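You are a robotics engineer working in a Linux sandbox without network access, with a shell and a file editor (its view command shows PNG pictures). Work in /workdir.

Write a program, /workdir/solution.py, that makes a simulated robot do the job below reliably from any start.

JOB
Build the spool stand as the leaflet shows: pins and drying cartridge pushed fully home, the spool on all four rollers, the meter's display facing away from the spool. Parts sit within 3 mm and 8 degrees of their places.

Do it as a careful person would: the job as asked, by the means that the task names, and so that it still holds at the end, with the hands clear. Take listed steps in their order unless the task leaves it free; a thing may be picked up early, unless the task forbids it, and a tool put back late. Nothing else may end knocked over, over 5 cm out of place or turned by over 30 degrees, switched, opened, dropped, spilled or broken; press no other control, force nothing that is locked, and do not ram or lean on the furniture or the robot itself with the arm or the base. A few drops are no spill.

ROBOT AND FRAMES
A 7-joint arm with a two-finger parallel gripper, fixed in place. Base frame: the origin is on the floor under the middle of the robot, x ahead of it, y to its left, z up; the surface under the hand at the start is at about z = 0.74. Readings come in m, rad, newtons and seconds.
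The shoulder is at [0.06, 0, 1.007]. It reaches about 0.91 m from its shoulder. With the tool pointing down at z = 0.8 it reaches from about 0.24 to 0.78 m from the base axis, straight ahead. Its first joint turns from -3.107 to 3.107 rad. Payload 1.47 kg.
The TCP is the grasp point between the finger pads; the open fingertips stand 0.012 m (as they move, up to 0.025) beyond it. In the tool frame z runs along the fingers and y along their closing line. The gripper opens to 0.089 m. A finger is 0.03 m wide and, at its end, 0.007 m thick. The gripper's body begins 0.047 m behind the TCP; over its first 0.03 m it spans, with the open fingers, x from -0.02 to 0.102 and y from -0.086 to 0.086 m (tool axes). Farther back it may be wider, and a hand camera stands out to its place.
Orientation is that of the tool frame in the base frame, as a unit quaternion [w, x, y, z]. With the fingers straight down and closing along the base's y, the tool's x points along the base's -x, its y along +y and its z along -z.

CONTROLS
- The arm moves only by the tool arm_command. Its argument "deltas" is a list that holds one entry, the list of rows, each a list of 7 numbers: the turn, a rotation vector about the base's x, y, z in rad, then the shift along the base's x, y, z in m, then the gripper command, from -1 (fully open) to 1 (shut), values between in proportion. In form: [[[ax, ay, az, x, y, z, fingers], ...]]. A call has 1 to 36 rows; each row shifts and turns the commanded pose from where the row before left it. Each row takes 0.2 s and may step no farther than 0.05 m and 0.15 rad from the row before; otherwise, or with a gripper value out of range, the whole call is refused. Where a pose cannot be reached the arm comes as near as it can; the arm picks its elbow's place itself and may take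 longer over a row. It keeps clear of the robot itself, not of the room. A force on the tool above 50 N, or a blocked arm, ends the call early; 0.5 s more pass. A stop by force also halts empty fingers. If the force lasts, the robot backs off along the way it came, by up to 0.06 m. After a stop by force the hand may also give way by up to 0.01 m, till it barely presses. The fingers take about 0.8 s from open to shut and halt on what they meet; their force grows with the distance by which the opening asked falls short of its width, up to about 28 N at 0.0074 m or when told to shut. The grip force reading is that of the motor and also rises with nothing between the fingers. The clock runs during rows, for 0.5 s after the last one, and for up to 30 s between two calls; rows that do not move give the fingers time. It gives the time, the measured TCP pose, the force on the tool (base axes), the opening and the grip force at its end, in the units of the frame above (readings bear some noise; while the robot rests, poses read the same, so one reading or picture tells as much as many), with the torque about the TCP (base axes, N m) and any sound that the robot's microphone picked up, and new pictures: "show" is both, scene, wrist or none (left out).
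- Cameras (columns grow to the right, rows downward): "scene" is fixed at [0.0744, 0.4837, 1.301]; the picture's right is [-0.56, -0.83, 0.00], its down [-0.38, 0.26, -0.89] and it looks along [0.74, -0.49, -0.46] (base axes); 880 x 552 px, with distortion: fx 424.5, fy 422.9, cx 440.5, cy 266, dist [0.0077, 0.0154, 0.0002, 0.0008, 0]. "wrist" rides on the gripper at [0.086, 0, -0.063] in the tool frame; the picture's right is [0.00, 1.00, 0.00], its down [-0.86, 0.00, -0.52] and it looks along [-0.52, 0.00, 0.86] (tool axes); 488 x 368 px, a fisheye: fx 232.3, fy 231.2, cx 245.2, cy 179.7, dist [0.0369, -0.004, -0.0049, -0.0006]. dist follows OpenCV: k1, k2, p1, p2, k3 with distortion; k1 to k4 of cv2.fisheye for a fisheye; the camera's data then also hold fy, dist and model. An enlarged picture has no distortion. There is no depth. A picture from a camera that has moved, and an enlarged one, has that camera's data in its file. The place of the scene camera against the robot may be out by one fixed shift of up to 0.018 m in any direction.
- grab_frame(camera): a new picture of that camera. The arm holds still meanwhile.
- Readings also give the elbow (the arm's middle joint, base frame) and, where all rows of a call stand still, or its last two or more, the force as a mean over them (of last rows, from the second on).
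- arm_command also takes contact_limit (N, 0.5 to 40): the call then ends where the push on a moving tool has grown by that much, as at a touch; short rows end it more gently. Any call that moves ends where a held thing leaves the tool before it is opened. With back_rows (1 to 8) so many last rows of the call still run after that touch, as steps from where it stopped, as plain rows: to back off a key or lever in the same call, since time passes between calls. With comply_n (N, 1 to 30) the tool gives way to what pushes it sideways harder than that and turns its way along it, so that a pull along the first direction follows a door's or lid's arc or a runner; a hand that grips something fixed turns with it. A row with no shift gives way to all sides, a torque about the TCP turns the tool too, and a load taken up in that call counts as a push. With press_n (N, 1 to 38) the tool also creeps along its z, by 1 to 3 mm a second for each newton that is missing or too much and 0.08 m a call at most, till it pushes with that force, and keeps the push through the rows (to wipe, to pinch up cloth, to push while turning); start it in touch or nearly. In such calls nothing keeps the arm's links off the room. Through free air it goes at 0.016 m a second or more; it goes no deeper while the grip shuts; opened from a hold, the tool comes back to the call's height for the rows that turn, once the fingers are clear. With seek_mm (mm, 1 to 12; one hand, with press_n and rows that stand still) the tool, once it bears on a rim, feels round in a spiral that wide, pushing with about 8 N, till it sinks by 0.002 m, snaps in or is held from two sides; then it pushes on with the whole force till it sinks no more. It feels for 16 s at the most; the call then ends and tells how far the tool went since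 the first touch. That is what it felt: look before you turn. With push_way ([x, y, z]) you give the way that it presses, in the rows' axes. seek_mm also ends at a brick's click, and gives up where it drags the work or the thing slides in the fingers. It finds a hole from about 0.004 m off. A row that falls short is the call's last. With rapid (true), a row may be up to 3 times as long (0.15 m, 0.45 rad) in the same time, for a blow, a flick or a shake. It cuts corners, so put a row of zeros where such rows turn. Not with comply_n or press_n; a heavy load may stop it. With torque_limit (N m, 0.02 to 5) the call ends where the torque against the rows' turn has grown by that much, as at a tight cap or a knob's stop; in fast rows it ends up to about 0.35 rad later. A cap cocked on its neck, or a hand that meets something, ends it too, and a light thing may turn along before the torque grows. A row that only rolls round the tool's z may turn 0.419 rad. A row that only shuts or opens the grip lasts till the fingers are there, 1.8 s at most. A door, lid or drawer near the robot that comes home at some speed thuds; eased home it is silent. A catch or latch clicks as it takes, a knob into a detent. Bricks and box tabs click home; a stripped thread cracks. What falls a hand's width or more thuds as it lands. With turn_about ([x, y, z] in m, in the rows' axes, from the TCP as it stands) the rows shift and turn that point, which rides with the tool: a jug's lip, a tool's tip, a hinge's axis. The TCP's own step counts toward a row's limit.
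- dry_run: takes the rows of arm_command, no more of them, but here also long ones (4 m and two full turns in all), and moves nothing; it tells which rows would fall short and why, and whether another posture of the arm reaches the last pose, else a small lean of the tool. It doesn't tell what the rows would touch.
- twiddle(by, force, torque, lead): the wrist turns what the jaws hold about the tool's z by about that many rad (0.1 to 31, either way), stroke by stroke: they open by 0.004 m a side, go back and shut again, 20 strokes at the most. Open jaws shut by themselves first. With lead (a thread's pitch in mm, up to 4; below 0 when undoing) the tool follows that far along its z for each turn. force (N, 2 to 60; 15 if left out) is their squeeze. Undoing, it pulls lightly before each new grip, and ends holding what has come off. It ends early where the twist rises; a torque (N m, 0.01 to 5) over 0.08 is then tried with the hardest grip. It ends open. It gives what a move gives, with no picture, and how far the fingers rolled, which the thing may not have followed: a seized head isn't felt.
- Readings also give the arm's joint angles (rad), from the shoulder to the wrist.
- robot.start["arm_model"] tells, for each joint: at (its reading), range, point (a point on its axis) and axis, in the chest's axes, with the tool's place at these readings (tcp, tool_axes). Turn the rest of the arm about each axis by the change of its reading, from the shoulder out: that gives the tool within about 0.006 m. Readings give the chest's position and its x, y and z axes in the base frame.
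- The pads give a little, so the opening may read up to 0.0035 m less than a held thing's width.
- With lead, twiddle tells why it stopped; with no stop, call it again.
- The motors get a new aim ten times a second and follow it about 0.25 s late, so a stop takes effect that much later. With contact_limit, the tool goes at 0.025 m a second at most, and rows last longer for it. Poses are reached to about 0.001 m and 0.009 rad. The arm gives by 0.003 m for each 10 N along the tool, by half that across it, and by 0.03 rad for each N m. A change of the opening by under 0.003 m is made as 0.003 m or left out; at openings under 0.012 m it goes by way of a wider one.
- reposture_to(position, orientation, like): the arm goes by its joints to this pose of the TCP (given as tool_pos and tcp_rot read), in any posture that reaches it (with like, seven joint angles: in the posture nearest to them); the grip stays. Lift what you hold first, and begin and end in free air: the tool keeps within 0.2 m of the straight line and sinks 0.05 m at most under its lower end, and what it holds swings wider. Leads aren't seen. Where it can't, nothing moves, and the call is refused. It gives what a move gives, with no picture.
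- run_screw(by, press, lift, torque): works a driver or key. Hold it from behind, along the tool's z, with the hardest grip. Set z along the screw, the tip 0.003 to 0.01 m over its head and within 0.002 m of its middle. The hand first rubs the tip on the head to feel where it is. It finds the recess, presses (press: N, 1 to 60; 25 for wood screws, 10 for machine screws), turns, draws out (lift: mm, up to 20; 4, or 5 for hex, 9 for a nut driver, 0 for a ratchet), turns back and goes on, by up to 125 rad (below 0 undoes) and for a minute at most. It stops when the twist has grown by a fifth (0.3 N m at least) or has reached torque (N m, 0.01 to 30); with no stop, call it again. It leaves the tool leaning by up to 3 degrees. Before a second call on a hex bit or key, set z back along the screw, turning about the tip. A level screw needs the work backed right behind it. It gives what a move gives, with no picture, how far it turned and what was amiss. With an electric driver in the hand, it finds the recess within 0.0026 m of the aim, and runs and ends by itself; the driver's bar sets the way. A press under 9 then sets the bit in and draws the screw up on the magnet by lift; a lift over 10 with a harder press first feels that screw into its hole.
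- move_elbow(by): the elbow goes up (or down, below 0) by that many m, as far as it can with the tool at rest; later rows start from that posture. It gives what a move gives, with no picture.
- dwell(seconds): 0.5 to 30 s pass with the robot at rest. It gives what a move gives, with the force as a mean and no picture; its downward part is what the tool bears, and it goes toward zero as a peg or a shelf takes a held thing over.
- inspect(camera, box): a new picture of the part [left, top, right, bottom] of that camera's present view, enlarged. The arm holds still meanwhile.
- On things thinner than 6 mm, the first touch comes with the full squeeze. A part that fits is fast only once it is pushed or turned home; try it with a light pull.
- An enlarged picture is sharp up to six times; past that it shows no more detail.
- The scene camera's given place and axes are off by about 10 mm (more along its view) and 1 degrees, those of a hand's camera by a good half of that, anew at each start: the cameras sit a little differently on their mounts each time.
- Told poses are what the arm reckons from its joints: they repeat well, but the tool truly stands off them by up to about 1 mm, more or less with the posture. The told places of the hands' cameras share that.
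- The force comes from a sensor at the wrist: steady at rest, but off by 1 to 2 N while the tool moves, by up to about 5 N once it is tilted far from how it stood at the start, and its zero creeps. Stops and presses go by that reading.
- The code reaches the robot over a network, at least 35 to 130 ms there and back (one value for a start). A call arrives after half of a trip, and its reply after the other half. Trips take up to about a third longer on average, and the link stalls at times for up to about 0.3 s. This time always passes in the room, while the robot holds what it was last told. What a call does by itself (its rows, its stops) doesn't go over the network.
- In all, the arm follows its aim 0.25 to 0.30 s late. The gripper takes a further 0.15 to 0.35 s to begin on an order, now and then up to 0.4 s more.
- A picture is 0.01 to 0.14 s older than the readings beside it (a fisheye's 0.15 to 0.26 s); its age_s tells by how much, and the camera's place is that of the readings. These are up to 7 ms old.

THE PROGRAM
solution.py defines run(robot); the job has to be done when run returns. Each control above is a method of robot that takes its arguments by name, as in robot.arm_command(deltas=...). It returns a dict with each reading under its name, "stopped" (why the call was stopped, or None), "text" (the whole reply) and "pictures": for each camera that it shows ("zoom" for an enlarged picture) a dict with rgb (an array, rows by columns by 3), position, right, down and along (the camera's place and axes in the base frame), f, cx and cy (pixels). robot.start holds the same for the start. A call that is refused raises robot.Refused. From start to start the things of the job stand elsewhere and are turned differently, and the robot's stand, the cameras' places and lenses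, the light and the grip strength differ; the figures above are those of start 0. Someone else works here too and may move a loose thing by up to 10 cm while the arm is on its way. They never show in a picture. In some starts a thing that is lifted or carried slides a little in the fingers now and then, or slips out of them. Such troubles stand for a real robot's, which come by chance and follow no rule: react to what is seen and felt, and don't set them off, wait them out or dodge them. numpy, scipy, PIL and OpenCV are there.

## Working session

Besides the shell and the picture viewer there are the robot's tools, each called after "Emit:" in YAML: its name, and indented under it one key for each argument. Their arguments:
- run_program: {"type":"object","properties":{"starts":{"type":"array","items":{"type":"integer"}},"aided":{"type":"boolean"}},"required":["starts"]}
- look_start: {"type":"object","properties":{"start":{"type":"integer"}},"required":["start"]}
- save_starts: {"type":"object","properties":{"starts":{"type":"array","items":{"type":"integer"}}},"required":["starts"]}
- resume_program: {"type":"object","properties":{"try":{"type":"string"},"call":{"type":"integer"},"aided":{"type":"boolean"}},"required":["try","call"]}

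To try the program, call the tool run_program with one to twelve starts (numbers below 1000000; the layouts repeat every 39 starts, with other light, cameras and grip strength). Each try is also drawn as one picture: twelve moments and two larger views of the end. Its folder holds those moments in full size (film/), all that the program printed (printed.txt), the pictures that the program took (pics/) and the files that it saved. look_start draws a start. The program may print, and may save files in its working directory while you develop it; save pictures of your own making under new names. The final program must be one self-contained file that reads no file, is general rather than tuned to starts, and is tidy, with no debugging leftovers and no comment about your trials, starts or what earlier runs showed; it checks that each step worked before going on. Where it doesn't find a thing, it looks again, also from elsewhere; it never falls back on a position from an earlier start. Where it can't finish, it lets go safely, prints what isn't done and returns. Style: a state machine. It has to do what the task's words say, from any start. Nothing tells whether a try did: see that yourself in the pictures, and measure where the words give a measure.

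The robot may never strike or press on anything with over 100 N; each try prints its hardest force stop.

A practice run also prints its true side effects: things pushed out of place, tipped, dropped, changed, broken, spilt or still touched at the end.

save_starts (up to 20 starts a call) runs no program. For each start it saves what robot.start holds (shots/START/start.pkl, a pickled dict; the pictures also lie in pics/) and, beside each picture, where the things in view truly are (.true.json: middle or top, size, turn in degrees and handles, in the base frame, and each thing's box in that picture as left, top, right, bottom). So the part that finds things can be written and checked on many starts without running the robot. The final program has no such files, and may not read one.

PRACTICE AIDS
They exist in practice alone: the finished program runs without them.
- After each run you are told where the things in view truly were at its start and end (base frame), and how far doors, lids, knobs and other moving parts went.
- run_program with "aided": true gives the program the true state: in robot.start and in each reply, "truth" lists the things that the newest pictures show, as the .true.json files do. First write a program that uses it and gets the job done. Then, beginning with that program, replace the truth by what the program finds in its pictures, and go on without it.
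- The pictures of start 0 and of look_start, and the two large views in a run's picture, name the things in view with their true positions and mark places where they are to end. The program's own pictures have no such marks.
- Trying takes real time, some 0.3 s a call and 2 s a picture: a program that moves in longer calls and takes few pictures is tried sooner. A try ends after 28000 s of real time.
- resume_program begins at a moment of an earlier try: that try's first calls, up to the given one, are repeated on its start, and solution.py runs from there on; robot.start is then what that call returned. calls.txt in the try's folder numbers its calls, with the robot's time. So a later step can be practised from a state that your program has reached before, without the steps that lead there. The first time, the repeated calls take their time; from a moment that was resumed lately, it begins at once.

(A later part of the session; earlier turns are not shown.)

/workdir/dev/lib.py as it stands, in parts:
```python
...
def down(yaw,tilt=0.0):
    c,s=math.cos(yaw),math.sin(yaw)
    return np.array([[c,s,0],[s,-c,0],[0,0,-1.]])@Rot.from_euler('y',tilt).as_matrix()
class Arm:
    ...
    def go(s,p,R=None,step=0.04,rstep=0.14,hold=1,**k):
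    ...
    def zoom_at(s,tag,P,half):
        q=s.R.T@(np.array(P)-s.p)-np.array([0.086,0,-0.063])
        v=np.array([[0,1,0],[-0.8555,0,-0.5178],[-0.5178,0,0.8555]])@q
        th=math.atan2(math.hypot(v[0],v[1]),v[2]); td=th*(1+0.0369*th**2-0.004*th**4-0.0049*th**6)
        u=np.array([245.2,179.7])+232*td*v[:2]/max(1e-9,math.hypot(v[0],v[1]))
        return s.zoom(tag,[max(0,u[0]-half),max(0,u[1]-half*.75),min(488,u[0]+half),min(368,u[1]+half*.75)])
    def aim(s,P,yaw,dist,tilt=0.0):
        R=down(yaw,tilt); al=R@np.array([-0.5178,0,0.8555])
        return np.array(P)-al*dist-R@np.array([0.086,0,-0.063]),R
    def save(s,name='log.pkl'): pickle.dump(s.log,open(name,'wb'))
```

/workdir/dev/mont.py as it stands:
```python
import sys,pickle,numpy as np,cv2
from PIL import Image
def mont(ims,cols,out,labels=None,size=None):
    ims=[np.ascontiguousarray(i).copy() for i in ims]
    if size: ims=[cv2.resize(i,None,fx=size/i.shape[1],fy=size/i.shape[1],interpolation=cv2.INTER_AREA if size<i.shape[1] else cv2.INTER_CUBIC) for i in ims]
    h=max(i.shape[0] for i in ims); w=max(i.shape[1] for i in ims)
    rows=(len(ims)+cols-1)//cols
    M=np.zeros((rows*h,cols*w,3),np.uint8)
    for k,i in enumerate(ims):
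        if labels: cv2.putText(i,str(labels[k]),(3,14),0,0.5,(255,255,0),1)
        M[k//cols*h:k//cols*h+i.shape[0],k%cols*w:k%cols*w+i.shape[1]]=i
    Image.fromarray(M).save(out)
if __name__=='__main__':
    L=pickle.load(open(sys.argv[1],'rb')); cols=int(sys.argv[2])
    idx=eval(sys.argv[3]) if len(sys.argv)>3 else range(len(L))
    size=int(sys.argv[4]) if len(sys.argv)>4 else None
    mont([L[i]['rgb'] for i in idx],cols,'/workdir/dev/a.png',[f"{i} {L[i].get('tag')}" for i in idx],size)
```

Emit:
run_program:
  starts: [0]

```text
start 0: the program ran to its end; ended at 42 s after 53 calls; force stops 0; side effects: none; picture: runs/007_start0/film.png
truly, at the start (base frame, m): roller stand base middle [0.468, -0.073, 0.766], turned -93.0 degrees; orange roller middle [0.33, 0.058, 0.764], turned 1.0 degrees; yellow axle pin middle [0.329, 0.127, 0.764], turned 91.0 degrees; orange roller middle [0.386, 0.058, 0.764], turned 1.0 degrees; yellow axle pin middle [0.385, 0.127, 0.764], turned 91.0 degrees; orange roller middle [0.331, -0.196, 0.764], turned 2.0 degrees; yellow axle pin middle [0.333, -0.265, 0.764], turned 92.0 degrees; orange roller middle [0.387, -0.194, 0.764], turned 2.0 degrees; yellow axle pin middle [0.389, -0.263, 0.764], turned 92.0 degrees; small red spool middle [0.6, 0.188, 0.828], turned -91.0 degrees; white drying cartridge middle [0.505, -0.227, 0.776], turned 73.0 degrees; green filament guide middle [0.441, -0.385, 0.782], turned -79.0 degrees; damp meter middle [0.6, -0.402, 0.756], turned -148.0 degrees; roller holder middle [0.358, 0.098, 0.751], turned -89.0 degrees; cartridge rest middle [0.506, -0.223, 0.748], turned -107.0 degrees; spool chock middle [0.6, 0.188, 0.756], turned -88.0 degrees
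truly, at the end (base frame, m): roller stand base middle [0.468, -0.073, 0.766], turned -93.0 degrees; orange roller middle [0.33, 0.058, 0.764], turned 1.0 degrees; yellow axle pin middle [0.329, 0.127, 0.764], turned 91.0 degrees; orange roller middle [0.386, 0.058, 0.764], turned 1.0 degrees; yellow axle pin middle [0.385, 0.127, 0.764], turned 91.0 degrees; orange roller middle [0.331, -0.196, 0.764], turned 2.0 degrees; yellow axle pin middle [0.333, -0.265, 0.764], turned 92.0 degrees; orange roller middle [0.387, -0.194, 0.764], turned 2.0 degrees; yellow axle pin middle [0.389, -0.263, 0.764], turned 92.0 degrees; small red spool middle [0.6, 0.188, 0.828], turned -91.0 degrees; white drying cartridge middle [0.505, -0.227, 0.776], turned 73.0 degrees; green filament guide middle [0.441, -0.385, 0.782], turned -79.0 degrees; damp meter middle [0.6, -0.402, 0.756], turned -148.0 degrees; cartridge rest middle [0.506, -0.223, 0.748], turned -107.0 degrees; roller holder middle [0.36, -0.235, 0.751], turned -88.0 degrees; roller holder middle [0.358, 0.098, 0.751], turned -89.0 degrees
965] err [ 0.08  0.37 -0.05] [-0.0007  0.0008  0.0068] None [0.5, -0.3, 0.0] [0.468, -1.164, -0.983, 3.007, -1.201, 0.792, -2.604] t 7.9
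go [ 0.432 -0.033  0.928] err [ 0.1  -0.19 -0.29] [ 0.0008  0.0018 -0.0028] None [-0.1, 0.2, -0.2] [0.984, -0.513, -0.986, 2.419, -0.483, 1.08, -1.993] t 10.7
go [ 0.4708 -0.0193  0.928 ] err [ 0.08 -0.13 -0.79] [-0.0028  0.0001 -0.0014] None [0.1, 0.3, -0.3] [0.965, -0.262, -0.965, 2.313, -0.26, 0.997, -1.354] t 13.1
go [ 0.4659 -0.1132  0.9117] err [-0.29 -0.35  0.15] [ 0.0045 -0.0033  0.0001] None [-0.4, 0.4, 0.5] [1.272, -0.459, -1.677, 2.168, 0.066, 1.107, -1.929] t 15.0
go [ 0.4881 -0.072   0.8624] err [0.92 0.12 0.56] [ 0.0015  0.0042 -0.0014] None [-0.3, 0.2, -0.1] [1.655, -0.155, -1.81, 2.316, -0.208, 0.805, -1.527] t 17.0
go [0.4733 0.0287 0.8965] err [-0.93 -0.38 -0.55] [-0.0048 -0.0032 -0.0008] None [0.2, -0.6, -0.9] [1.761, 0.358, -1.529, 2.271, -0.154, 0.997, -1.213] t 19.3
go [ 0.508 -0.037  0.928] err [0.41 0.1  1.01] [0.0012 0.0026 0.0016] None [0.1, 0.0, 0.1] [1.592, 0.157, -1.714, 2.175, 0.185, 1.002, -0.96] t 22.0
go [ 0.5217 -0.0758  0.928 ] err [-0.03 -0.08 -0.59] [ 0.0018 -0.006  -0.0016] None [-0.2, 0.3, 0.0] [1.246, 0.321, -1.501, 2.107, 0.377, 1.04, -0.393] t 24.3
go [ 0.4278 -0.0709  0.9117] err [ 0.45 -0.11 -0.25] [-0.0045  0.0016  0.0013] None [0.4, -0.2, 0.0] [2.255, 0.691, -2.347, 2.834, 1.168, 0.529, -0.998] t 26.3
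go [ 0.49   -0.0742  0.8624] err [-0.6   0.65  0.26] [ 0.0021  0.0039 -0.0016] None [-0.2, 0.3, -0.1] [1.218, 0.243, -1.41, 2.309, 0.332, 0.826, -0.363] t 28.2
go [ 0.504 -0.113  0.928] err [ 0.2  -0.01 -0.29] [-0.0051 -0.0065  0.0035] None [-0.2, 0.3, -0.2] [1.258, 0.393, -1.616, 2.142, 0.454, 1.058, 0.243] t 31.0
go [ 0.4652 -0.1267  0.928 ] err [-0.08 -0.27  0.01] [ 0.0058  0.0055 -0.0014] None [0.1, 0.4, 0.0] [1.333, 0.604, -1.803, 2.227, 0.646, 1.168, 0.815] t 33.3
go [ 0.4701 -0.0328  0.9117] err [-0.81  0.25 -0.35] [-0.003  -0.0067  0.0014] None [0.5, -0.8, -0.8] [1.676, 1.094, -1.71, 2.3, 0.611, 1.098, 1.192] t 35.3
go [ 0.4879 -0.0761  0.8624] err [0.53 0.27 0.76] [0.0016 0.007  0.    ] None [-0.2, 0.1, -0.1] [1.278, 0.686, -1.567, 2.26, 0.813, 1.059, 0.853] t 37.3
go [ 0.4627 -0.1747  0.8965] err [-0.07 -0.62 -0.45] [ 0.0018 -0.0049 -0.0029] None [-0.5, 0.6, 0.8] [0.492, 0.482, -1.26, 2.009, 0.819, 1.47, 0.511] t 39.6
go [ 0.428 -0.109  0.928] err [0.79 0.6  0.61] [-0.0033  0.003   0.0035] None [-0.1, -0.1, 0.1] [1.408, 0.899, -1.937, 2.337, 0.845, 1.339, 1.436] t 42.3
```

```bash
cd /workdir; python3 - <<'E'
import pickle
L=pickle.load(open('runs/007_start0/log.pkl','rb'))
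print([(i,l['tag']) for i,l in enumerate(L)])
E
python3 dev/mont.py runs/007_start0/log.pkl 4 "[1,6,7,8,11,12,13,14,15,16,19,21]"
```

```text
[(0, 'base'), (1, 'basetop'), (2, 'fork'), (3, 'fork'), (4, 'sock'), (5, 'sock'), (6, 'side'), (7, 'side'), (8, 'base'), (9, 'base'), (10, 'basetop'), (11, 'fork'), (12, 'fork'), (13, 'sock'), (14, 'sock'), (15, 'side'), (16, 'side'), (17, 'base'), (18, 'base'), (19, 'basetop'), (20, 'fork'), (21, 'fork'), (22, 'sock'), (23, 'sock'), (24, 'base'), (25, 'base'), (26, 'basetop'), (27, 'fork'), (28, 'fork'), (29, 'sock'), (30, 'sock'), (31, 'side'), (32, 'side'), (33, 'base')]
```

View /workdir/dev/a.png

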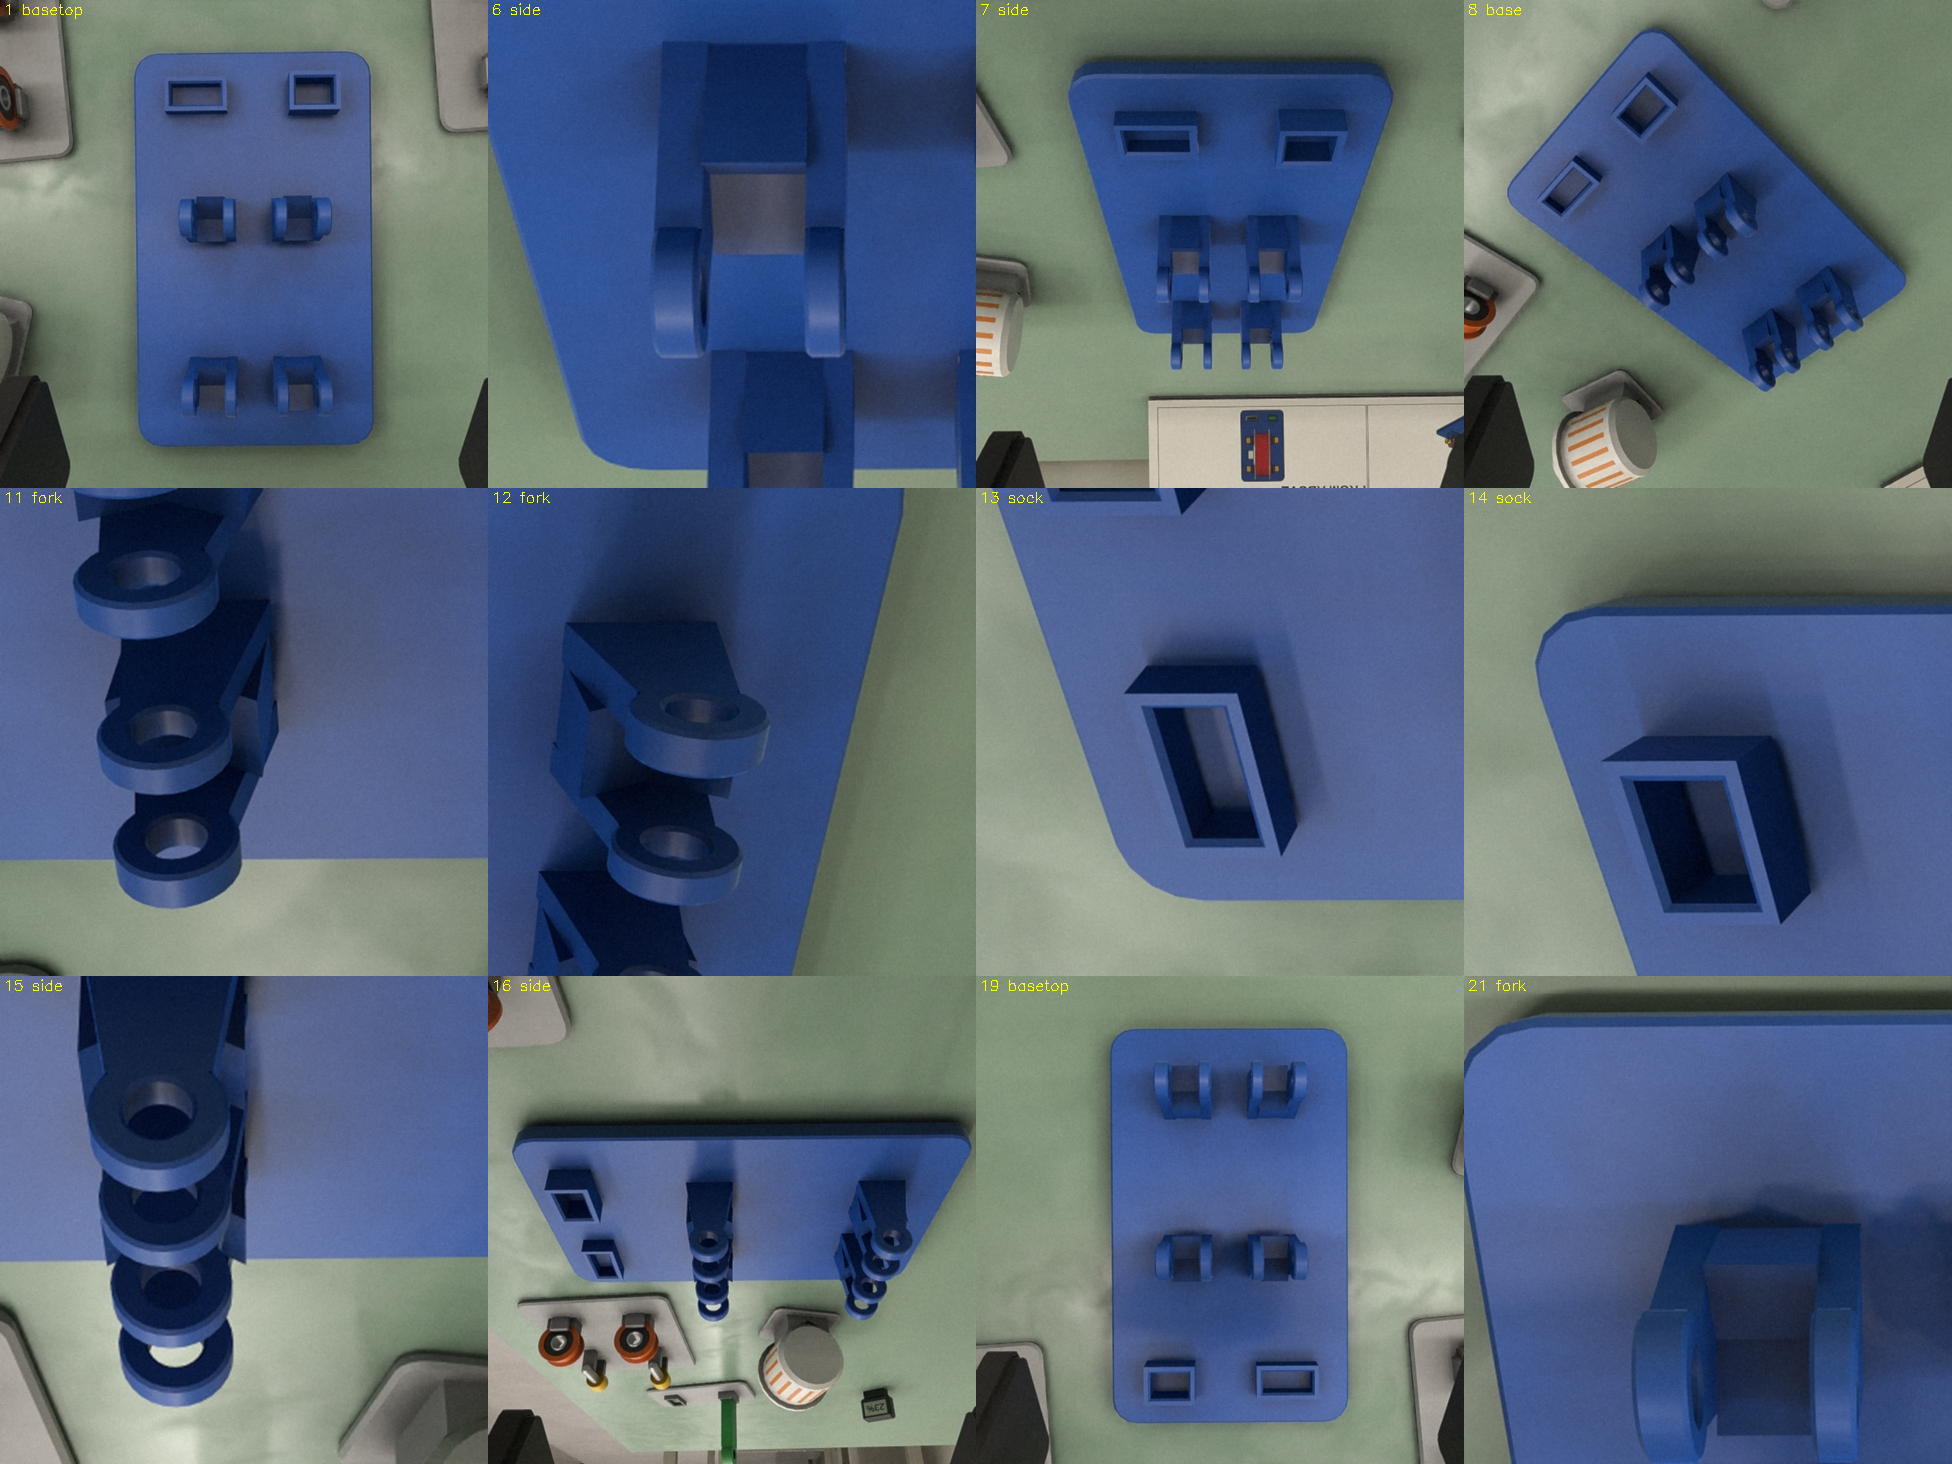

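```bash
cd /workdir; cat > solution.py <<'E'
import sys,os,time
sys.path.insert(0,'/workdir/dev')
from lib import *
def run(robot):
    a=Arm(robot)
    cur=[np.pi]
    def view(P,yaw,dist,tilt=0):
        yaw=np.radians(yaw)
        p,R=a.aim(P,yaw,dist,tilt)
        if np.linalg.norm((p-a.p)[:2])>0.12 or abs(yaw-cur[0])>1: a.go([a.p[0],a.p[1],max(a.p[2],0.95)])
        while abs(yaw-cur[0])>2:
            cur[0]+=np.sign(yaw-cur[0])*1.5; a.go([a.p[0],a.p[1],max(a.p[2],0.95)],down(cur[0]))
        cur[0]=yaw
        if a.p[2]>p[2]+0.02: a.go([p[0],p[1],a.p[2]],R,hold=0)
        a.go(p,R,hold=2)
    a.go([0.48,0,1.0],down(2.0)); cur[0]=2.0
    r=robot.reposture_to(position=[0.48,0,1.0],orientation=[0,1,0,0],like=[0,0,0,2,0,1.2,0]); a.r=r; print(r['text']); cur[0]=0
    Ro=[0.387,-0.194,0.764]; Pi=[0.389,-0.263,0.764]; H=[0.36,-0.235,0.755]; C=[0.505,-0.227,0.776]; G=[0.441,-0.385,0.782]; M=[0.6,-0.402,0.756]; S=[0.6,0.188,0.828]
    for yaw,tilt in[(0,0),(0,-0.45),(90,0),(90,-0.45),(-90,0),(-90,-0.45),(-90,0.54)]:
        view([0.388,-0.23,0.765],yaw,0.19 if tilt>=0 else 0.24,tilt); a.zoom_at('roller',Ro,30); a.zoom_at('pin',Pi,30); a.zoom_at('holder',H,110)
    for yaw,tilt in[(-107,0.54),(-107,-0.45),(-17,0),(-17,-0.45),(73,-0.45)]:
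        view(C,yaw,0.21 if tilt>=0 else 0.24,tilt); a.zoom_at('cart',C,50)
    for yaw,tilt in[(11,0),(11,-0.45),(-79,-0.45),(-79,0.54),(-169,-0.45)]:
        view(G,yaw,0.21 if tilt>=0 else 0.24,tilt); a.zoom_at('guide',G,48)
    for yaw,tilt in[(-148,-0.45),(-58,-0.45),(-58,0.54),(32,-0.45),(122,-0.45)]:
        view(M,yaw,0.19 if tilt>=0 else 0.24,tilt); a.zoom_at('meter',M,28)
    for yaw,tilt in[(-91,-0.45),(-91,0),(-91,0.54),(-150,-0.3)]:
        view(S,yaw,0.29,tilt); a.zoom_at('spool',S,80)
    a.save()
E
```

```text
(no output)
```

Emit:
run_program:
  starts: [0]

```text
start 0: the program ran to its end; ended at 128 s after 105 calls; force stops 0; side effects: none; picture: runs/008_start0/film.png
truly, at the start (base frame, m): roller stand base middle [0.468, -0.073, 0.766], turned -93.0 degrees; orange roller middle [0.33, 0.058, 0.764], turned 1.0 degrees; yellow axle pin middle [0.329, 0.127, 0.764], turned 91.0 degrees; orange roller middle [0.386, 0.058, 0.764], turned 1.0 degrees; yellow axle pin middle [0.385, 0.127, 0.764], turned 91.0 degrees; orange roller middle [0.331, -0.196, 0.764], turned 2.0 degrees; yellow axle pin middle [0.333, -0.265, 0.764], turned 92.0 degrees; orange roller middle [0.387, -0.194, 0.764], turned 2.0 degrees; yellow axle pin middle [0.389, -0.263, 0.764], turned 92.0 degrees; small red spool middle [0.6, 0.188, 0.828], turned -91.0 degrees; white drying cartridge middle [0.505, -0.227, 0.776], turned 73.0 degrees; green filament guide middle [0.441, -0.385, 0.782], turned -79.0 degrees; damp meter middle [0.6, -0.402, 0.756], turned -148.0 degrees; roller holder middle [0.358, 0.098, 0.751], turned -89.0 degrees; cartridge rest middle [0.506, -0.223, 0.748], turned -107.0 degrees; spool chock middle [0.6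, 0.188, 0.756], turned -88.0 degrees
truly, at the end (base frame, m): roller stand base middle [0.468, -0.073, 0.766], turned -93.0 degrees; orange roller middle [0.33, 0.058, 0.764], turned 1.0 degrees; yellow axle pin middle [0.329, 0.127, 0.764], turned 91.0 degrees; orange roller middle [0.386, 0.058, 0.764], turned 1.0 degrees; yellow axle pin middle [0.385, 0.127, 0.764], turned 91.0 degrees; orange roller middle [0.331, -0.196, 0.764], turned 2.0 degrees; yellow axle pin middle [0.333, -0.265, 0.764], turned 92.0 degrees; orange roller middle [0.387, -0.194, 0.764], turned 2.0 degrees; yellow axle pin middle [0.389, -0.263, 0.764], turned 92.0 degrees; small red spool middle [0.6, 0.188, 0.828], turned -91.0 degrees; white drying cartridge middle [0.505, -0.227, 0.776], turned 73.0 degrees; green filament guide middle [0.441, -0.385, 0.782], turned -79.0 degrees; damp meter middle [0.6, -0.402, 0.756], turned -148.0 degrees; spool chock middle [0.6, 0.188, 0.756], turned -88.0 degrees; roller holder middle [0.358, 0.098, 0.751], turned -89.0 degrees; leaflet middle [0.82, 0.047, 0.873], turned -92.0 degrees
  0.8477] err [ 0.69  0.8  -0.35] [ 0.0002  0.0022 -0.0028] None [-0.1, -0.8, -0.4] [-0.375, 0.475, -0.25, 1.976, -0.483, 0.239, 0.888] t 95.7
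go [ 0.5792 -0.3668  0.95  ] err [-0.9 -0.1  0.7] [0.0029 0.0012 0.0011] None [0.1, -0.7, -0.6] [-0.414, 0.29, -0.178, 1.915, -0.375, 0.48, 0.735] t 97.2
go [ 0.6817 -0.3509  0.9507] err [-32.42  -3.87  -1.3 ] [-0.0746 -0.3322 -0.4501] None [-0.4, -0.2, -0.4] [-0.457, 1.119, 0.007, 0.372, -0.239, 1.698, -0.545] t 100.0
go [ 0.6817 -0.3509  0.8675] err [-33.42  -3.47  80.9 ] [-0.0704 -0.3244 -0.4414] None [-0.4, 0.0, -0.4] [-0.459, 1.114, 0.007, 0.38, -0.239, 1.698, -0.553] t 100.9
go [ 0.6483 -0.3544  0.95  ] err [ 0.  -0.2 -0.4] [ 0.0001 -0.002   0.0002] None [-0.5, -0.3, -0.3] [-0.457, 1.11, 0.005, 0.386, -0.237, 1.698, -0.553] t 102.1
go [ 0.5489 -0.3203  0.9496] err [ 0.67  0.38 -0.2 ] [-0.002  -0.0078  0.0018] None [0.3, -0.5, -0.5] [-0.675, 0.161, 0.145, 2.046, -0.422, 0.564, -2.353] t 105.8
go [ 0.5489 -0.3203  0.8675] err [ 0.47 -0.22 -0.1 ] [0.006  0.0017 0.0001] None [0.1, -0.6, -0.4] [-0.642, 0.304, 0.082, 2.098, -0.572, 0.393, -2.204] t 107.4
go [ 0.5494 -0.3205  0.95  ] err [-0.1  0.5  0.2] [0. 0. 0.] None [-0.3, -0.2, -0.3] [-0.677, 0.164, 0.147, 2.035, -0.41, 0.581, -2.363] t 109.0
go [ 0.5493 -0.32    0.9502] err [-0.3 -0.5  0.3] [0.0026 0.005  0.0034] None [-0.4, 0.4, -0.2] [-0.604, 0.405, 0.03, 1.553, -0.016, 1.189, -1.204] t 112.2
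go [ 0.549  -0.3205  0.9505] err [-0.2 -0.3 -0.3] [ 0.      0.     -0.0029] None [-0.7, 0.1, 0.1] [-0.428, 0.407, -0.188, 1.562, 0.082, 1.182, 0.243] t 115.3
go [0.5976 0.0497 0.9668] err [0.31 1.36 0.84] [-0.0009 -0.0013  0.0041] None [-0.8, 0.5, 0.5] [-0.066, 0.248, -0.014, 1.775, 0.487, 1.196, 1.304] t 118.4
go [0.5989 0.1238 1.0131] err [ 0.02 -0.35  0.4 ] [-0.     -0.0028 -0.0023] None [-0.6, 0.1, 0.0] [0.204, 0.257, 0.024, 1.585, -0.007, 1.297, 1.82] t 120.3
go [0.6007 0.2281 1.0197] err [0.1  0.37 0.55] [0.0017 0.0013 0.0009] None [-0.4, -1.0, -0.6] [0.557, 0.707, 0.065, 0.923, -0.483, 1.826, 2.152] t 122.3
go [0.6008 0.2285 1.0203] err [-0.1 -0.2 -0.8] [ 0.      0.0027 -0.0008] None [-0.1, -0.6, -0.6] [0.557, 0.707, 0.065, 0.923, -0.483, 1.826, 2.152] t 123.5
go [0.4995 0.13   1.0195] err [ 0.26 -0.1  -0.2 ] [-0.001  -0.0016 -0.    ] None [-0.4, 0.3, 0.3] [0.291, -0.274, -0.031, 2.267, 0.087, 0.86, 2.831] t 126.2
go [0.4995 0.13   0.9859] err [-0.14  0.2  -0.37] [0.0007 0.0073 0.0003] None [-0.4, 0.3, 0.3] [0.29, -0.244, -0.03, 2.335, 0.106, 0.77, 2.812] t 127.4
```

```bash
cd /workdir; sed -n 1,20p runs/008_start0/printed.txt | cut -c1-200; python3 dev/mont.py runs/008_start0/log.pkl 5 "[0,3,9,12,18,1,4,10,13,19,2,8,11,17,20]" 390; cp dev/a.png dev/b.png;  python3 dev/mont.py runs/008_start0/log.pkl 5 "range(21,40)" 390
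```

```text
go [0.48 0.   1.  ] err [-0.2  0.4  0. ] [-0.0017  0.0011  0.0028] None [0.0, 0.0, -0.2] [1.246, -0.447, -1.075, 2.126, -0.414, 1.267, -1.656] t 2.6
time: 5.3
tool_pos: [0.4793, -0.0, 0.9998]
tcp_rot: [0.001, 1.0, 0.0, 0.001]
force: [0.2, 0.2, -0.1]
moment: [-0.04, 0.02, -0.01]
opening: 0.0888
grip_force: 0.1
joint angles: [-0.01, -0.188, 0.01, 2.149, 0.0, 1.18, 0.0]
elbow: [0.0572, 0.0009, 1.3051]
chest position: [-0.0, 0.0, 1.007]
chest axes: [[1.0, 0.0, 0.0], [0.0, 1.0, 0.0], [0.0, 0.0, 1.0]]
go [ 0.4793 -0.      0.9998] err [0.  0.1 0.4] [-0.     0.     0.002] None [0.1, 0.2, 0.0] [-0.009, -0.188, 0.009, 2.149, 0.0, 1.18, -0.002] t 6.4
go [ 0.4004 -0.23    1.0002] err [ 0.62 -0.7  -0.1 ] [ 0.006  0.004 -0.006] None [0.1, 0.2, -0.2] [-0.23, -0.222, -0.335, 2.164, -0.075, 1.194, -0.525] t 8.6
go [ 0.4004 -0.23    0.8645] err [-0.48  0.4  -0.05] [0.    0.    0.004] None [0.1, 0.2, -0.2] [-0.23, -0.049, -0.363, 2.414, -0.024, 0.773, -0.579] t 10.5
go [ 0.4844 -0.23    0.8765] err [ 0.53 -0.1  -0.4 ] [ 0.     -0.0042  0.    ] None [-0.1, 0.3, -0.6] [-0.171, 0.478, -0.291, 1.672, -0.059, 1.412, -0.436] t 12.7
go [ 0.4849 -0.2301  0.95  ] err [-0.6 -0.1  0.2] [-0.0039  0.002   0.0009] None [-0.4, 0.5, -0.9] [-0.166, 0.412, -0.298, 1.552, -0.082, 1.597, -0.45] t 14.3
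go [ 0.388  -0.2176  0.9502] err [-0.1  -0.28 -0.2 ] [-0.0014  0.0014  0.0028] None [0.0, -0.1, -0.1] [-0.208, -0.246, -0.356, 2.335, -0.101, 1.042, -2.075] t 17.5
go [ 0.388  -0.2176  0.8645] err [ 0.2  -0.28 -0.35] [-0.0014  0.0042  0.    ] None [-0.2, 0.2, -0.1] [-0.199, -0.101, -0.386, 2.468, -0.061, 0.771, -2.11] t 19.2
go [ 0.388  -0.1336  0.8765] err [0.5  0.83 0.9 ] [ 0.0019 -0.0089 -0.0009] None [0.0, -0.6, -0.8] [-0.18, -0.295, 0.002, 2.674, -0.648, 0.782, -1.274] t 21.4
```

View /workdir/dev/b.png

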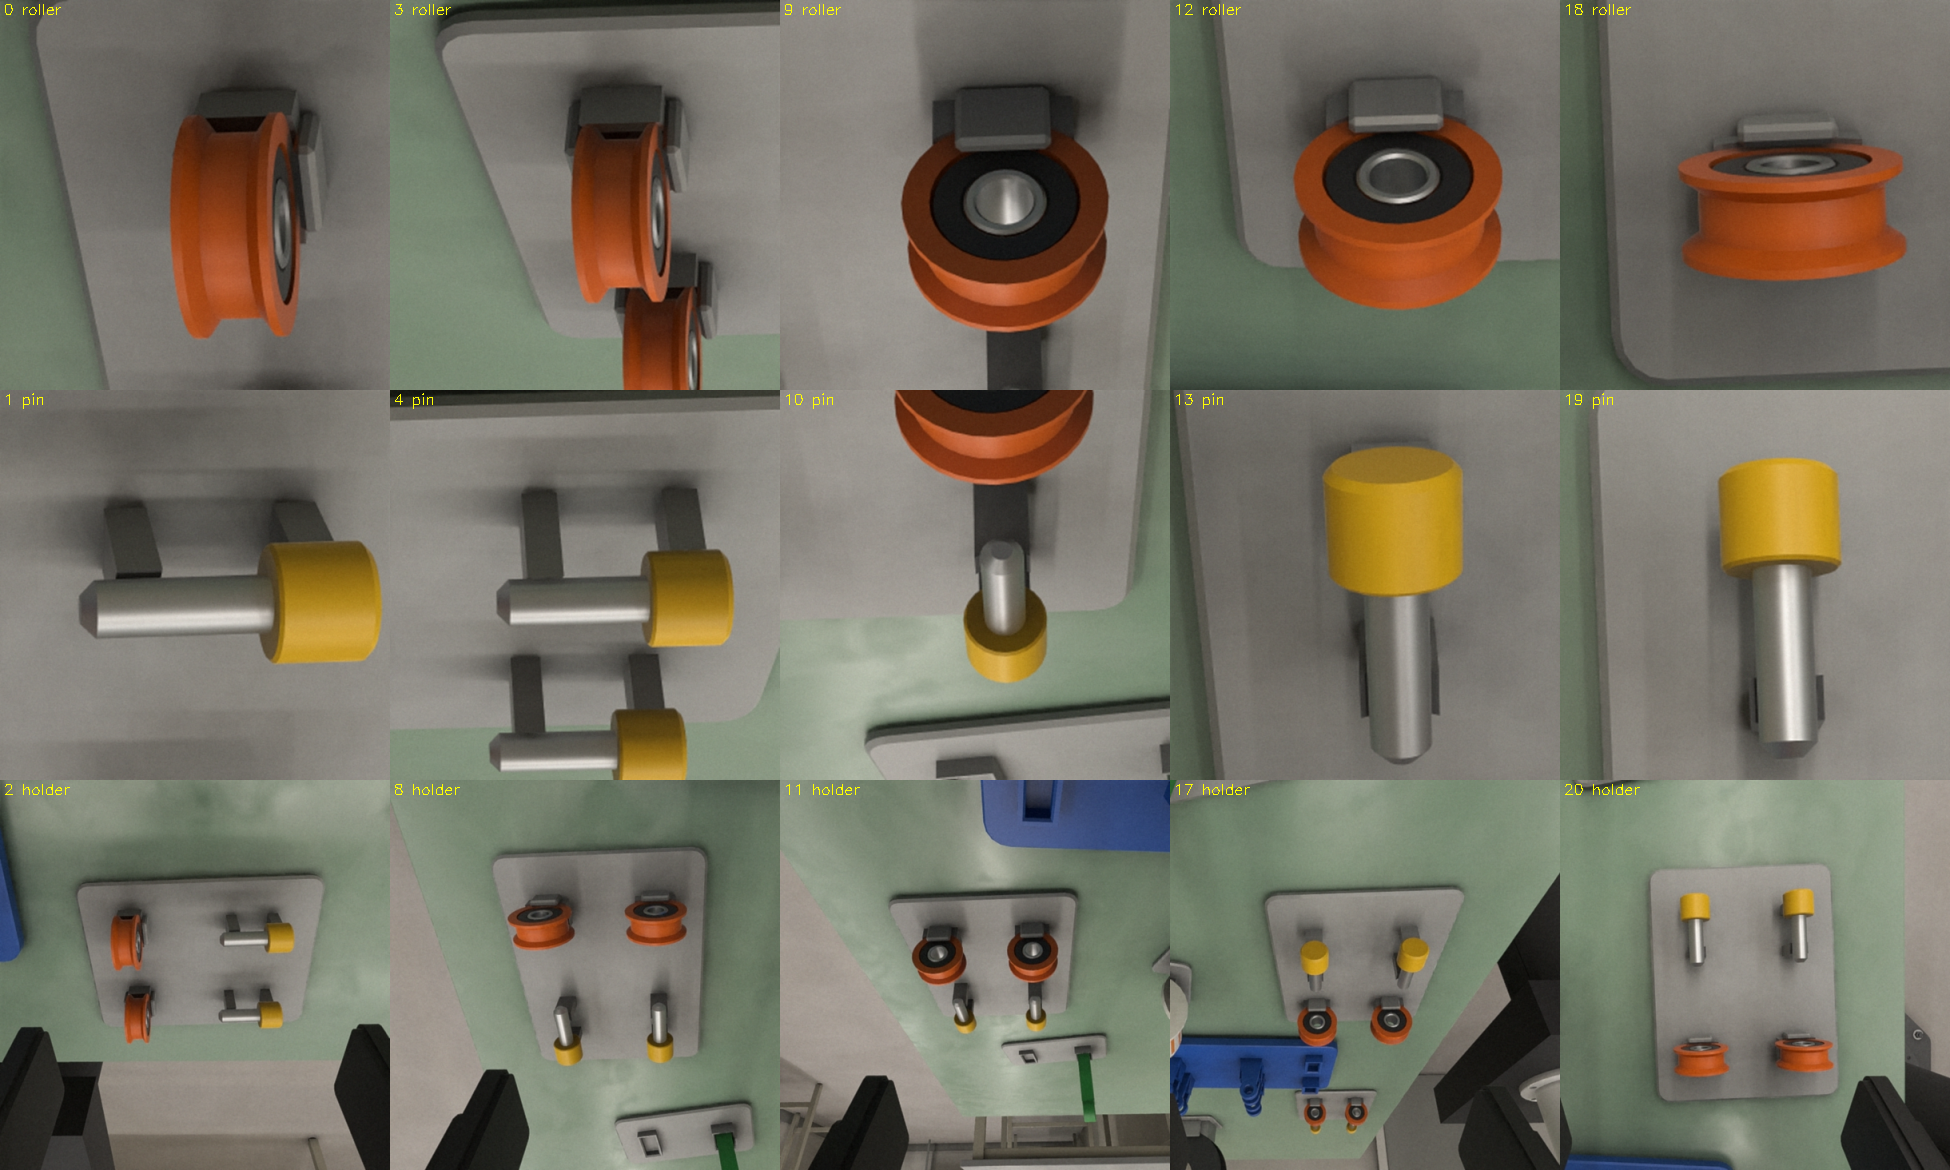

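View /workdir/dev/a.png

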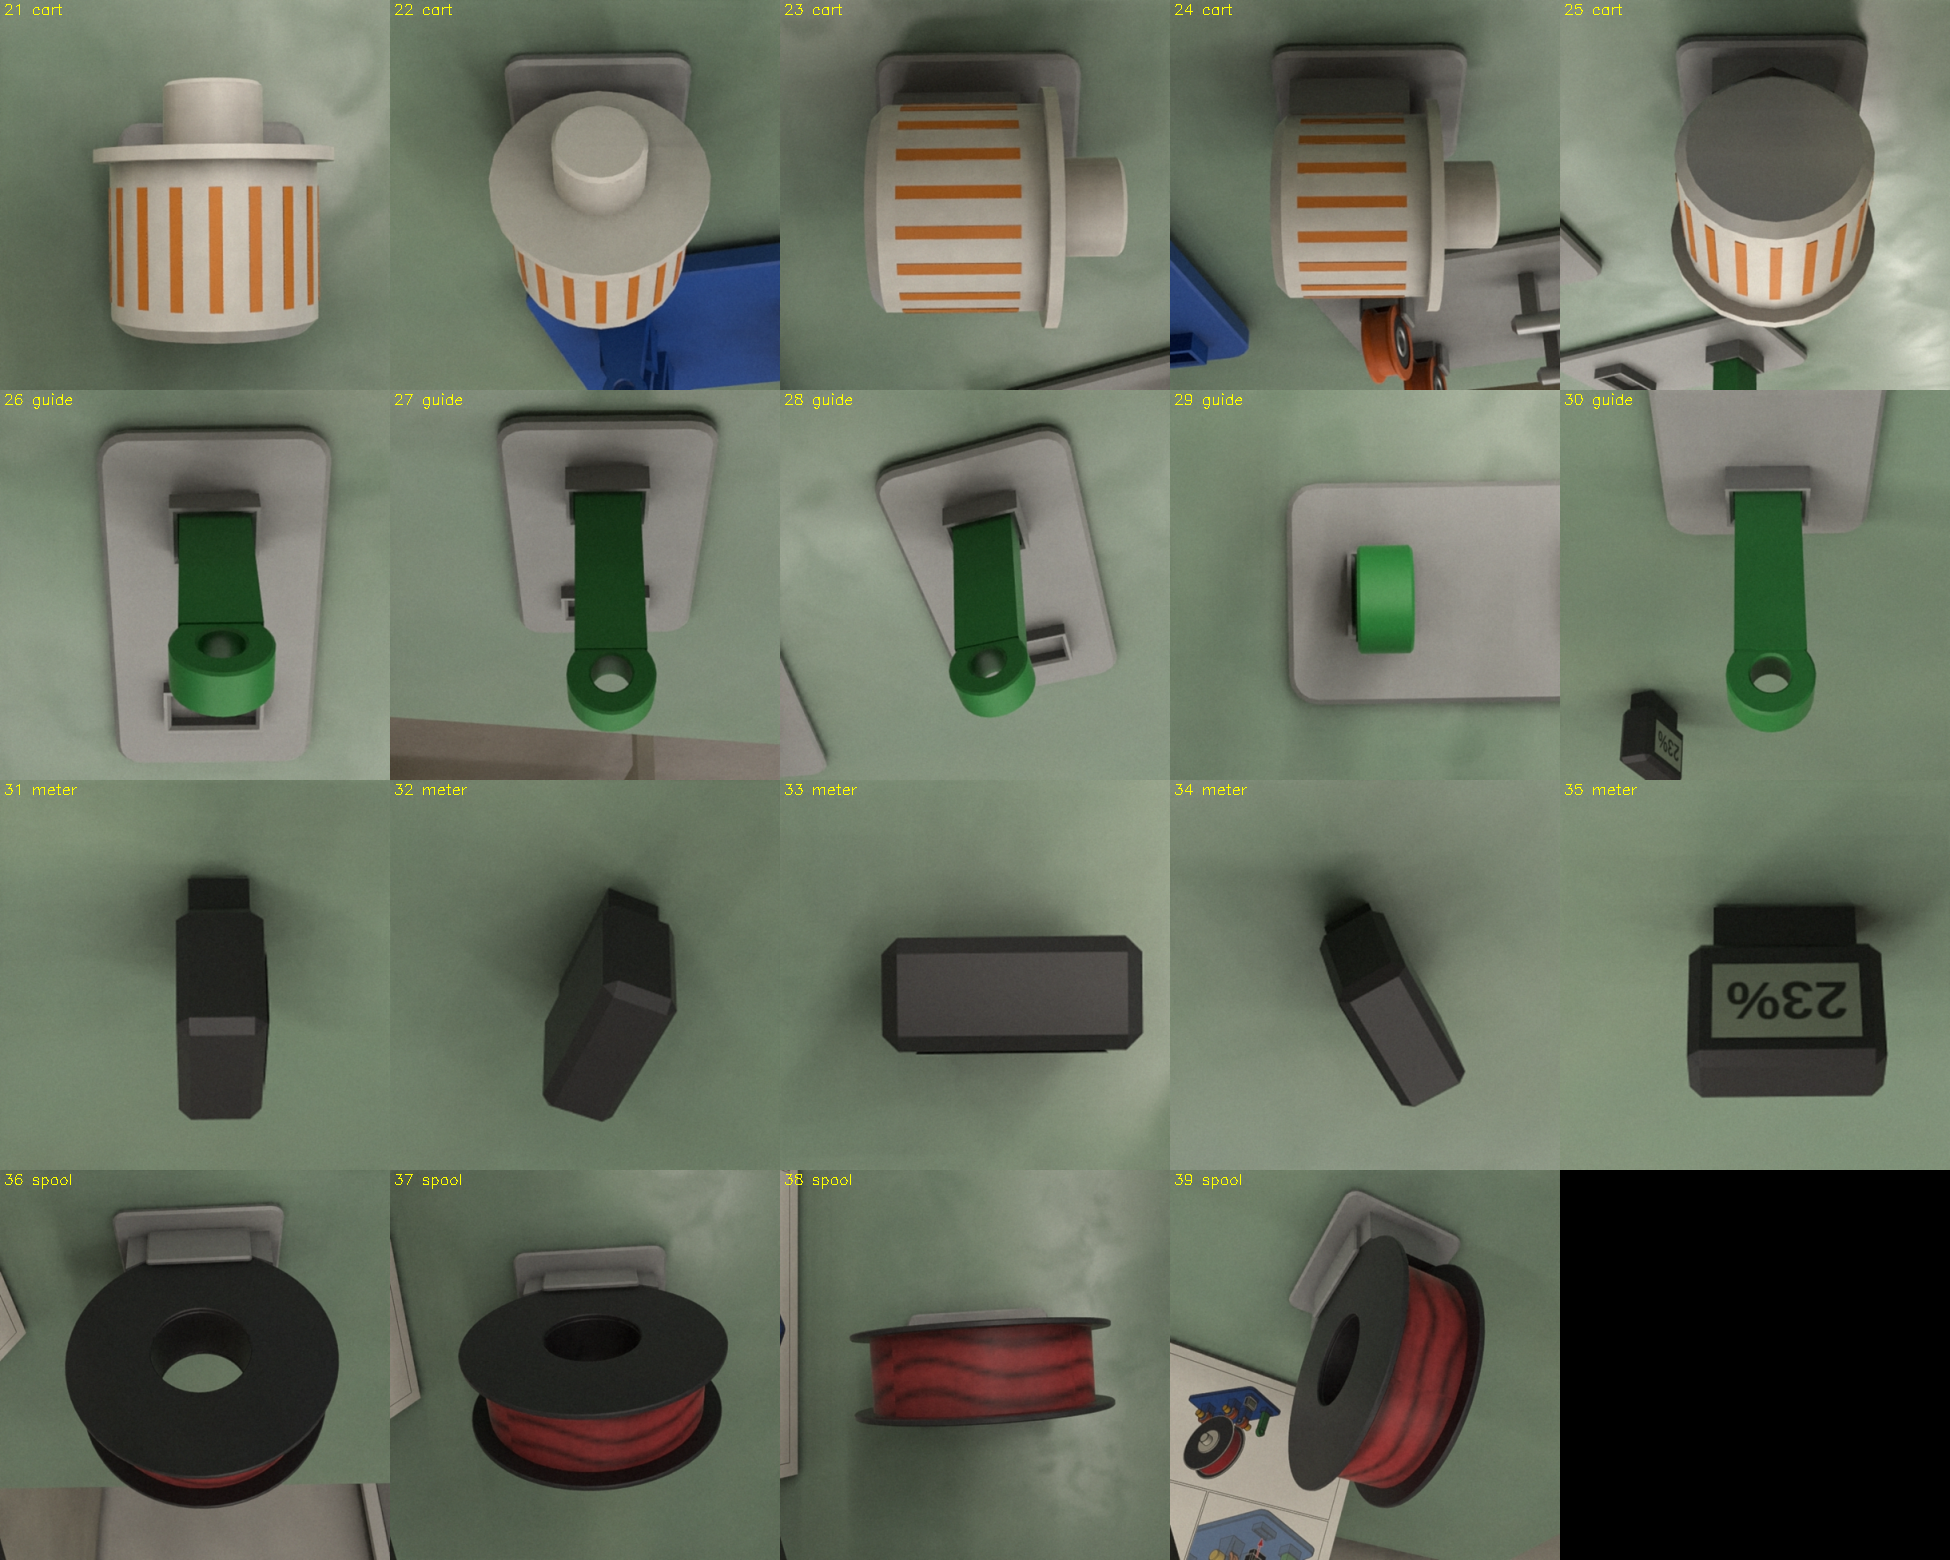

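```bash
cd /workdir
python3 - <<'E'
import pickle,numpy as np,json
from scipy.spatial.transform import Rotation as Rot
for i in range(0,41,5):
    s=pickle.load(open(f'/workdir/shots/{i}/start.pkl','rb'))
    w=s['pictures']['wrist']; m=s['arm_model']
    Rt=np.array(m['tool_axes']).T; ch=np.array(s['chest axes']).T
    Rc=np.c_[w['right'],w['down'],w['along']]
    print(i,np.round(Rt.T@(w['position']-np.array(m['tcp'])-[0,0,1.007]),4),np.round((Rt.T@Rc).T.ravel(),4), np.round(np.array(s['tool_pos'])-np.array(m['tcp'])-[0,0,1.007],4))
seen=set()
for i in range(41):
  for c in ['scene','wrist']:
    for t in json.load(open(f'/workdir/shots/{i}/pics/000_{c}.true.json'))['things']:
        k=(t['name'],tuple(t['size']),tuple(t['foot_top_z']),t['tilt'])
        if k not in seen: seen.add(k); print(i,t)
E
cat > dev/geo.py <<'E'
import numpy as np, cv2, math
from scipy.spatial import ConvexHull
from scipy.spatial.transform import Rotation as Rot
MM=1e-3
def pose(R=None,t=(0,0,0)):
    T=np.eye(4); T[:3,3]=t
    if R is not None: T[:3,:3]=R
    return T
def twist(x): return pose(Rot.from_rotvec(x[3:]).as_matrix(),x[:3])
def flat(x,y,z,yaw): return pose(Rot.from_euler('z',yaw).as_matrix(),(x,y,z))
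def app(T,P): return np.asarray(P)@T[:3,:3].T+T[:3,3]
inv=np.linalg.inv
def box(x,y,z): return np.array([[a,b,c] for a in x for b in y for c in z],float)
def ring(r,x,n=32):
    a=(np.arange(n)+.5)*2*np.pi/n
    return np.c_[np.full(n,x),r*np.cos(a),r*np.sin(a)]
def lathe(prof,n=32): return np.vstack([ring(r,x,n) for x,r in prof])
def rrect(w,l,r,z,n=4):
    o=[]
    for k,(sx,sy) in enumerate([(1,1),(-1,1),(-1,-1),(1,-1)]):
        for a in np.linspace(0,np.pi/2,n+1)+k*np.pi/2: o.append([sx*(w/2-r)+r*np.cos(a),sy*(l/2-r)+r*np.sin(a),z])
    return np.array(o)
def cam(p):
    Rc=Rot.from_matrix(np.c_[p['right'],p['down'],p['along']]).as_matrix()
    return pose(Rc,p['position'])
def proj(p,Tc,P):
    q=app(inv(Tc),P); return q[...,:2]/q[...,2:]*p['f']+[p['cx'],p['cy']]
E
```

```text
0 [ 0.0863 -0.0006 -0.0639] [ 0.000e+00  1.000e+00  5.000e-04 -8.558e-01  2.000e-04 -5.173e-01
 -5.173e-01 -4.000e-04  8.558e-01] [-0.0001 -0.0002 -0.0001]
5 [ 0.086   0.0004 -0.0639] [-3.000e-04  1.000e+00 -3.000e-04 -8.559e-01 -4.000e-04 -5.172e-01
 -5.172e-01  1.000e-04  8.559e-01] [ 0.     -0.0001 -0.0001]
10 [ 0.0858  0.0001 -0.0637] [ 9.000e-04  1.000e+00 -1.300e-03 -8.557e-01  1.000e-04 -5.174e-01
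 -5.174e-01  1.700e-03  8.557e-01] [0.0001 0.0002 0.0002]
15 [ 0.0866  0.0005 -0.0638] [ 1.000e-04  1.000e+00  7.000e-04 -8.564e-01  4.000e-04 -5.164e-01
 -5.165e-01 -4.000e-04  8.564e-01] [-0.0002  0.0001  0.    ]
20 [ 0.0863  0.0001 -0.0636] [-3.000e-04  1.000e+00  6.000e-04 -8.560e-01  1.000e-04 -5.170e-01
 -5.169e-01 -6.000e-04  8.560e-01] [ 0.      0.     -0.0002]
25 [ 0.0868  0.0004 -0.0638] [ 1.200e-03  1.000e+00  4.000e-04 -8.562e-01  1.100e-03 -5.166e-01
 -5.166e-01  2.000e-04  8.562e-01] [-0.0001 -0.0001 -0.0001]
30 [ 0.0858 -0.0004 -0.0638] [-4.000e-04  1.000e+00 -1.400e-03 -8.555e-01 -1.000e-03 -5.178e-01
 -5.178e-01  1.100e-03  8.555e-01] [0.     0.     0.0001]
35 [ 0.0867  0.0003 -0.0638] [-2.800e-03  1.000e+00  8.000e-04 -8.558e-01 -2.000e-03 -5.175e-01
 -5.175e-01 -2.100e-03  8.558e-01] [-0.0002 -0.0001 -0.0001]
40 [ 0.0859  0.0001 -0.0637] [ 2.400e-03  1.000e+00  2.000e-04 -8.561e-01  2.200e-03 -5.169e-01
 -5.169e-01  1.100e-03  8.561e-01] [-0.0001  0.     -0.0001]
0 {'name': 'roller stand base', 'centre': [0.468, -0.073, 0.766], 'size': [0.12, 0.2, 0.052], 'yaw': -93.0, 'tilt': 0, 'foot_top_z': [0.74, 0.792], 'box': [510, 320, 626, 407]}
0 {'name': 'orange roller', 'centre': [0.33, 0.058, 0.764], 'size': [0.03, 0.03, 0.012], 'yaw': 1.0, 'tilt': 90, 'foot_top_z': [0.749, 0.779], 'box': [566, 422, 587, 445]}
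0 {'name': 'yellow axle pin', 'centre': [0.329, 0.127, 0.764], 'size': [0.016, 0.016, 0.038], 'yaw': 91.0, 'tilt': 90, 'foot_top_z': [0.756, 0.772], 'box': [532, 448, 555, 468]}
0 {'name': 'small red spool', 'centre': [0.6, 0.188, 0.828], 'size': [0.14, 0.14, 0.044], 'yaw': -91.0, 'tilt': 90, 'foot_top_z': [0.758, 0.898], 'box': [382, 300, 445, 383]}
0 {'name': 'white drying cartridge', 'centre': [0.505, -0.227, 0.776], 'size': [0.058, 0.058, 0.059], 'yaw': 73.0, 'tilt': 90, 'foot_top_z': [0.747, 0.805], 'box': [584, 300, 617, 328]}
0 {'name': 'green filament guide', 'centre': [0.441, -0.385, 0.782], 'size': [0.022, 0.012, 0.074], 'yaw': -79.0, 'tilt': 0, 'foot_top_z': [0.745, 0.818], 'box': [665, 287, 680, 316]}
0 {'name': 'damp meter', 'centre': [0.6, -0.402, 0.756], 'size': [0.032, 0.014, 0.032], 'yaw': -148.0, 'tilt': 0, 'foot_top_z': [0.74, 0.772], 'box': [606, 274, 621, 288]}
0 {'name': 'roller holder', 'centre': [0.358, 0.098, 0.751], 'size': [0.14, 0.11, 0.022], 'yaw': -89.0, 'tilt': 0, 'foot_top_z': [0.74, 0.762], 'box': [488, 408, 600, 494]}
0 {'name': 'cartridge rest', 'centre': [0.506, -0.223, 0.748], 'size': [0.054, 0.052, 0.016], 'yaw': -107.0, 'tilt': 0, 'foot_top_z': [0.74, 0.756], 'box': [581, 322, 615, 337]}
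0 {'name': 'spool chock', 'centre': [0.6, 0.188, 0.756], 'size': [0.08, 0.1, 0.031], 'yaw': -88.0, 'tilt': 0, 'foot_top_z': [0.74, 0.771], 'box': [383, 358, 445, 402]}
3 {'name': 'guide holder', 'centre': [0.428, -0.369, 0.746], 'size': [0.06, 0.11, 0.013], 'yaw': -98.0, 'tilt': 0, 'foot_top_z': [0.74, 0.753], 'box': [512, 245, 561, 270]}
36 {'name': 'damp meter', 'centre': [0.636, 0.13, 0.756], 'size': [0.032, 0.014, 0.032], 'yaw': -55.0, 'tilt': 90, 'foot_top_z': [0.74, 0.772], 'box': [478, 489, 495, 510]}
```

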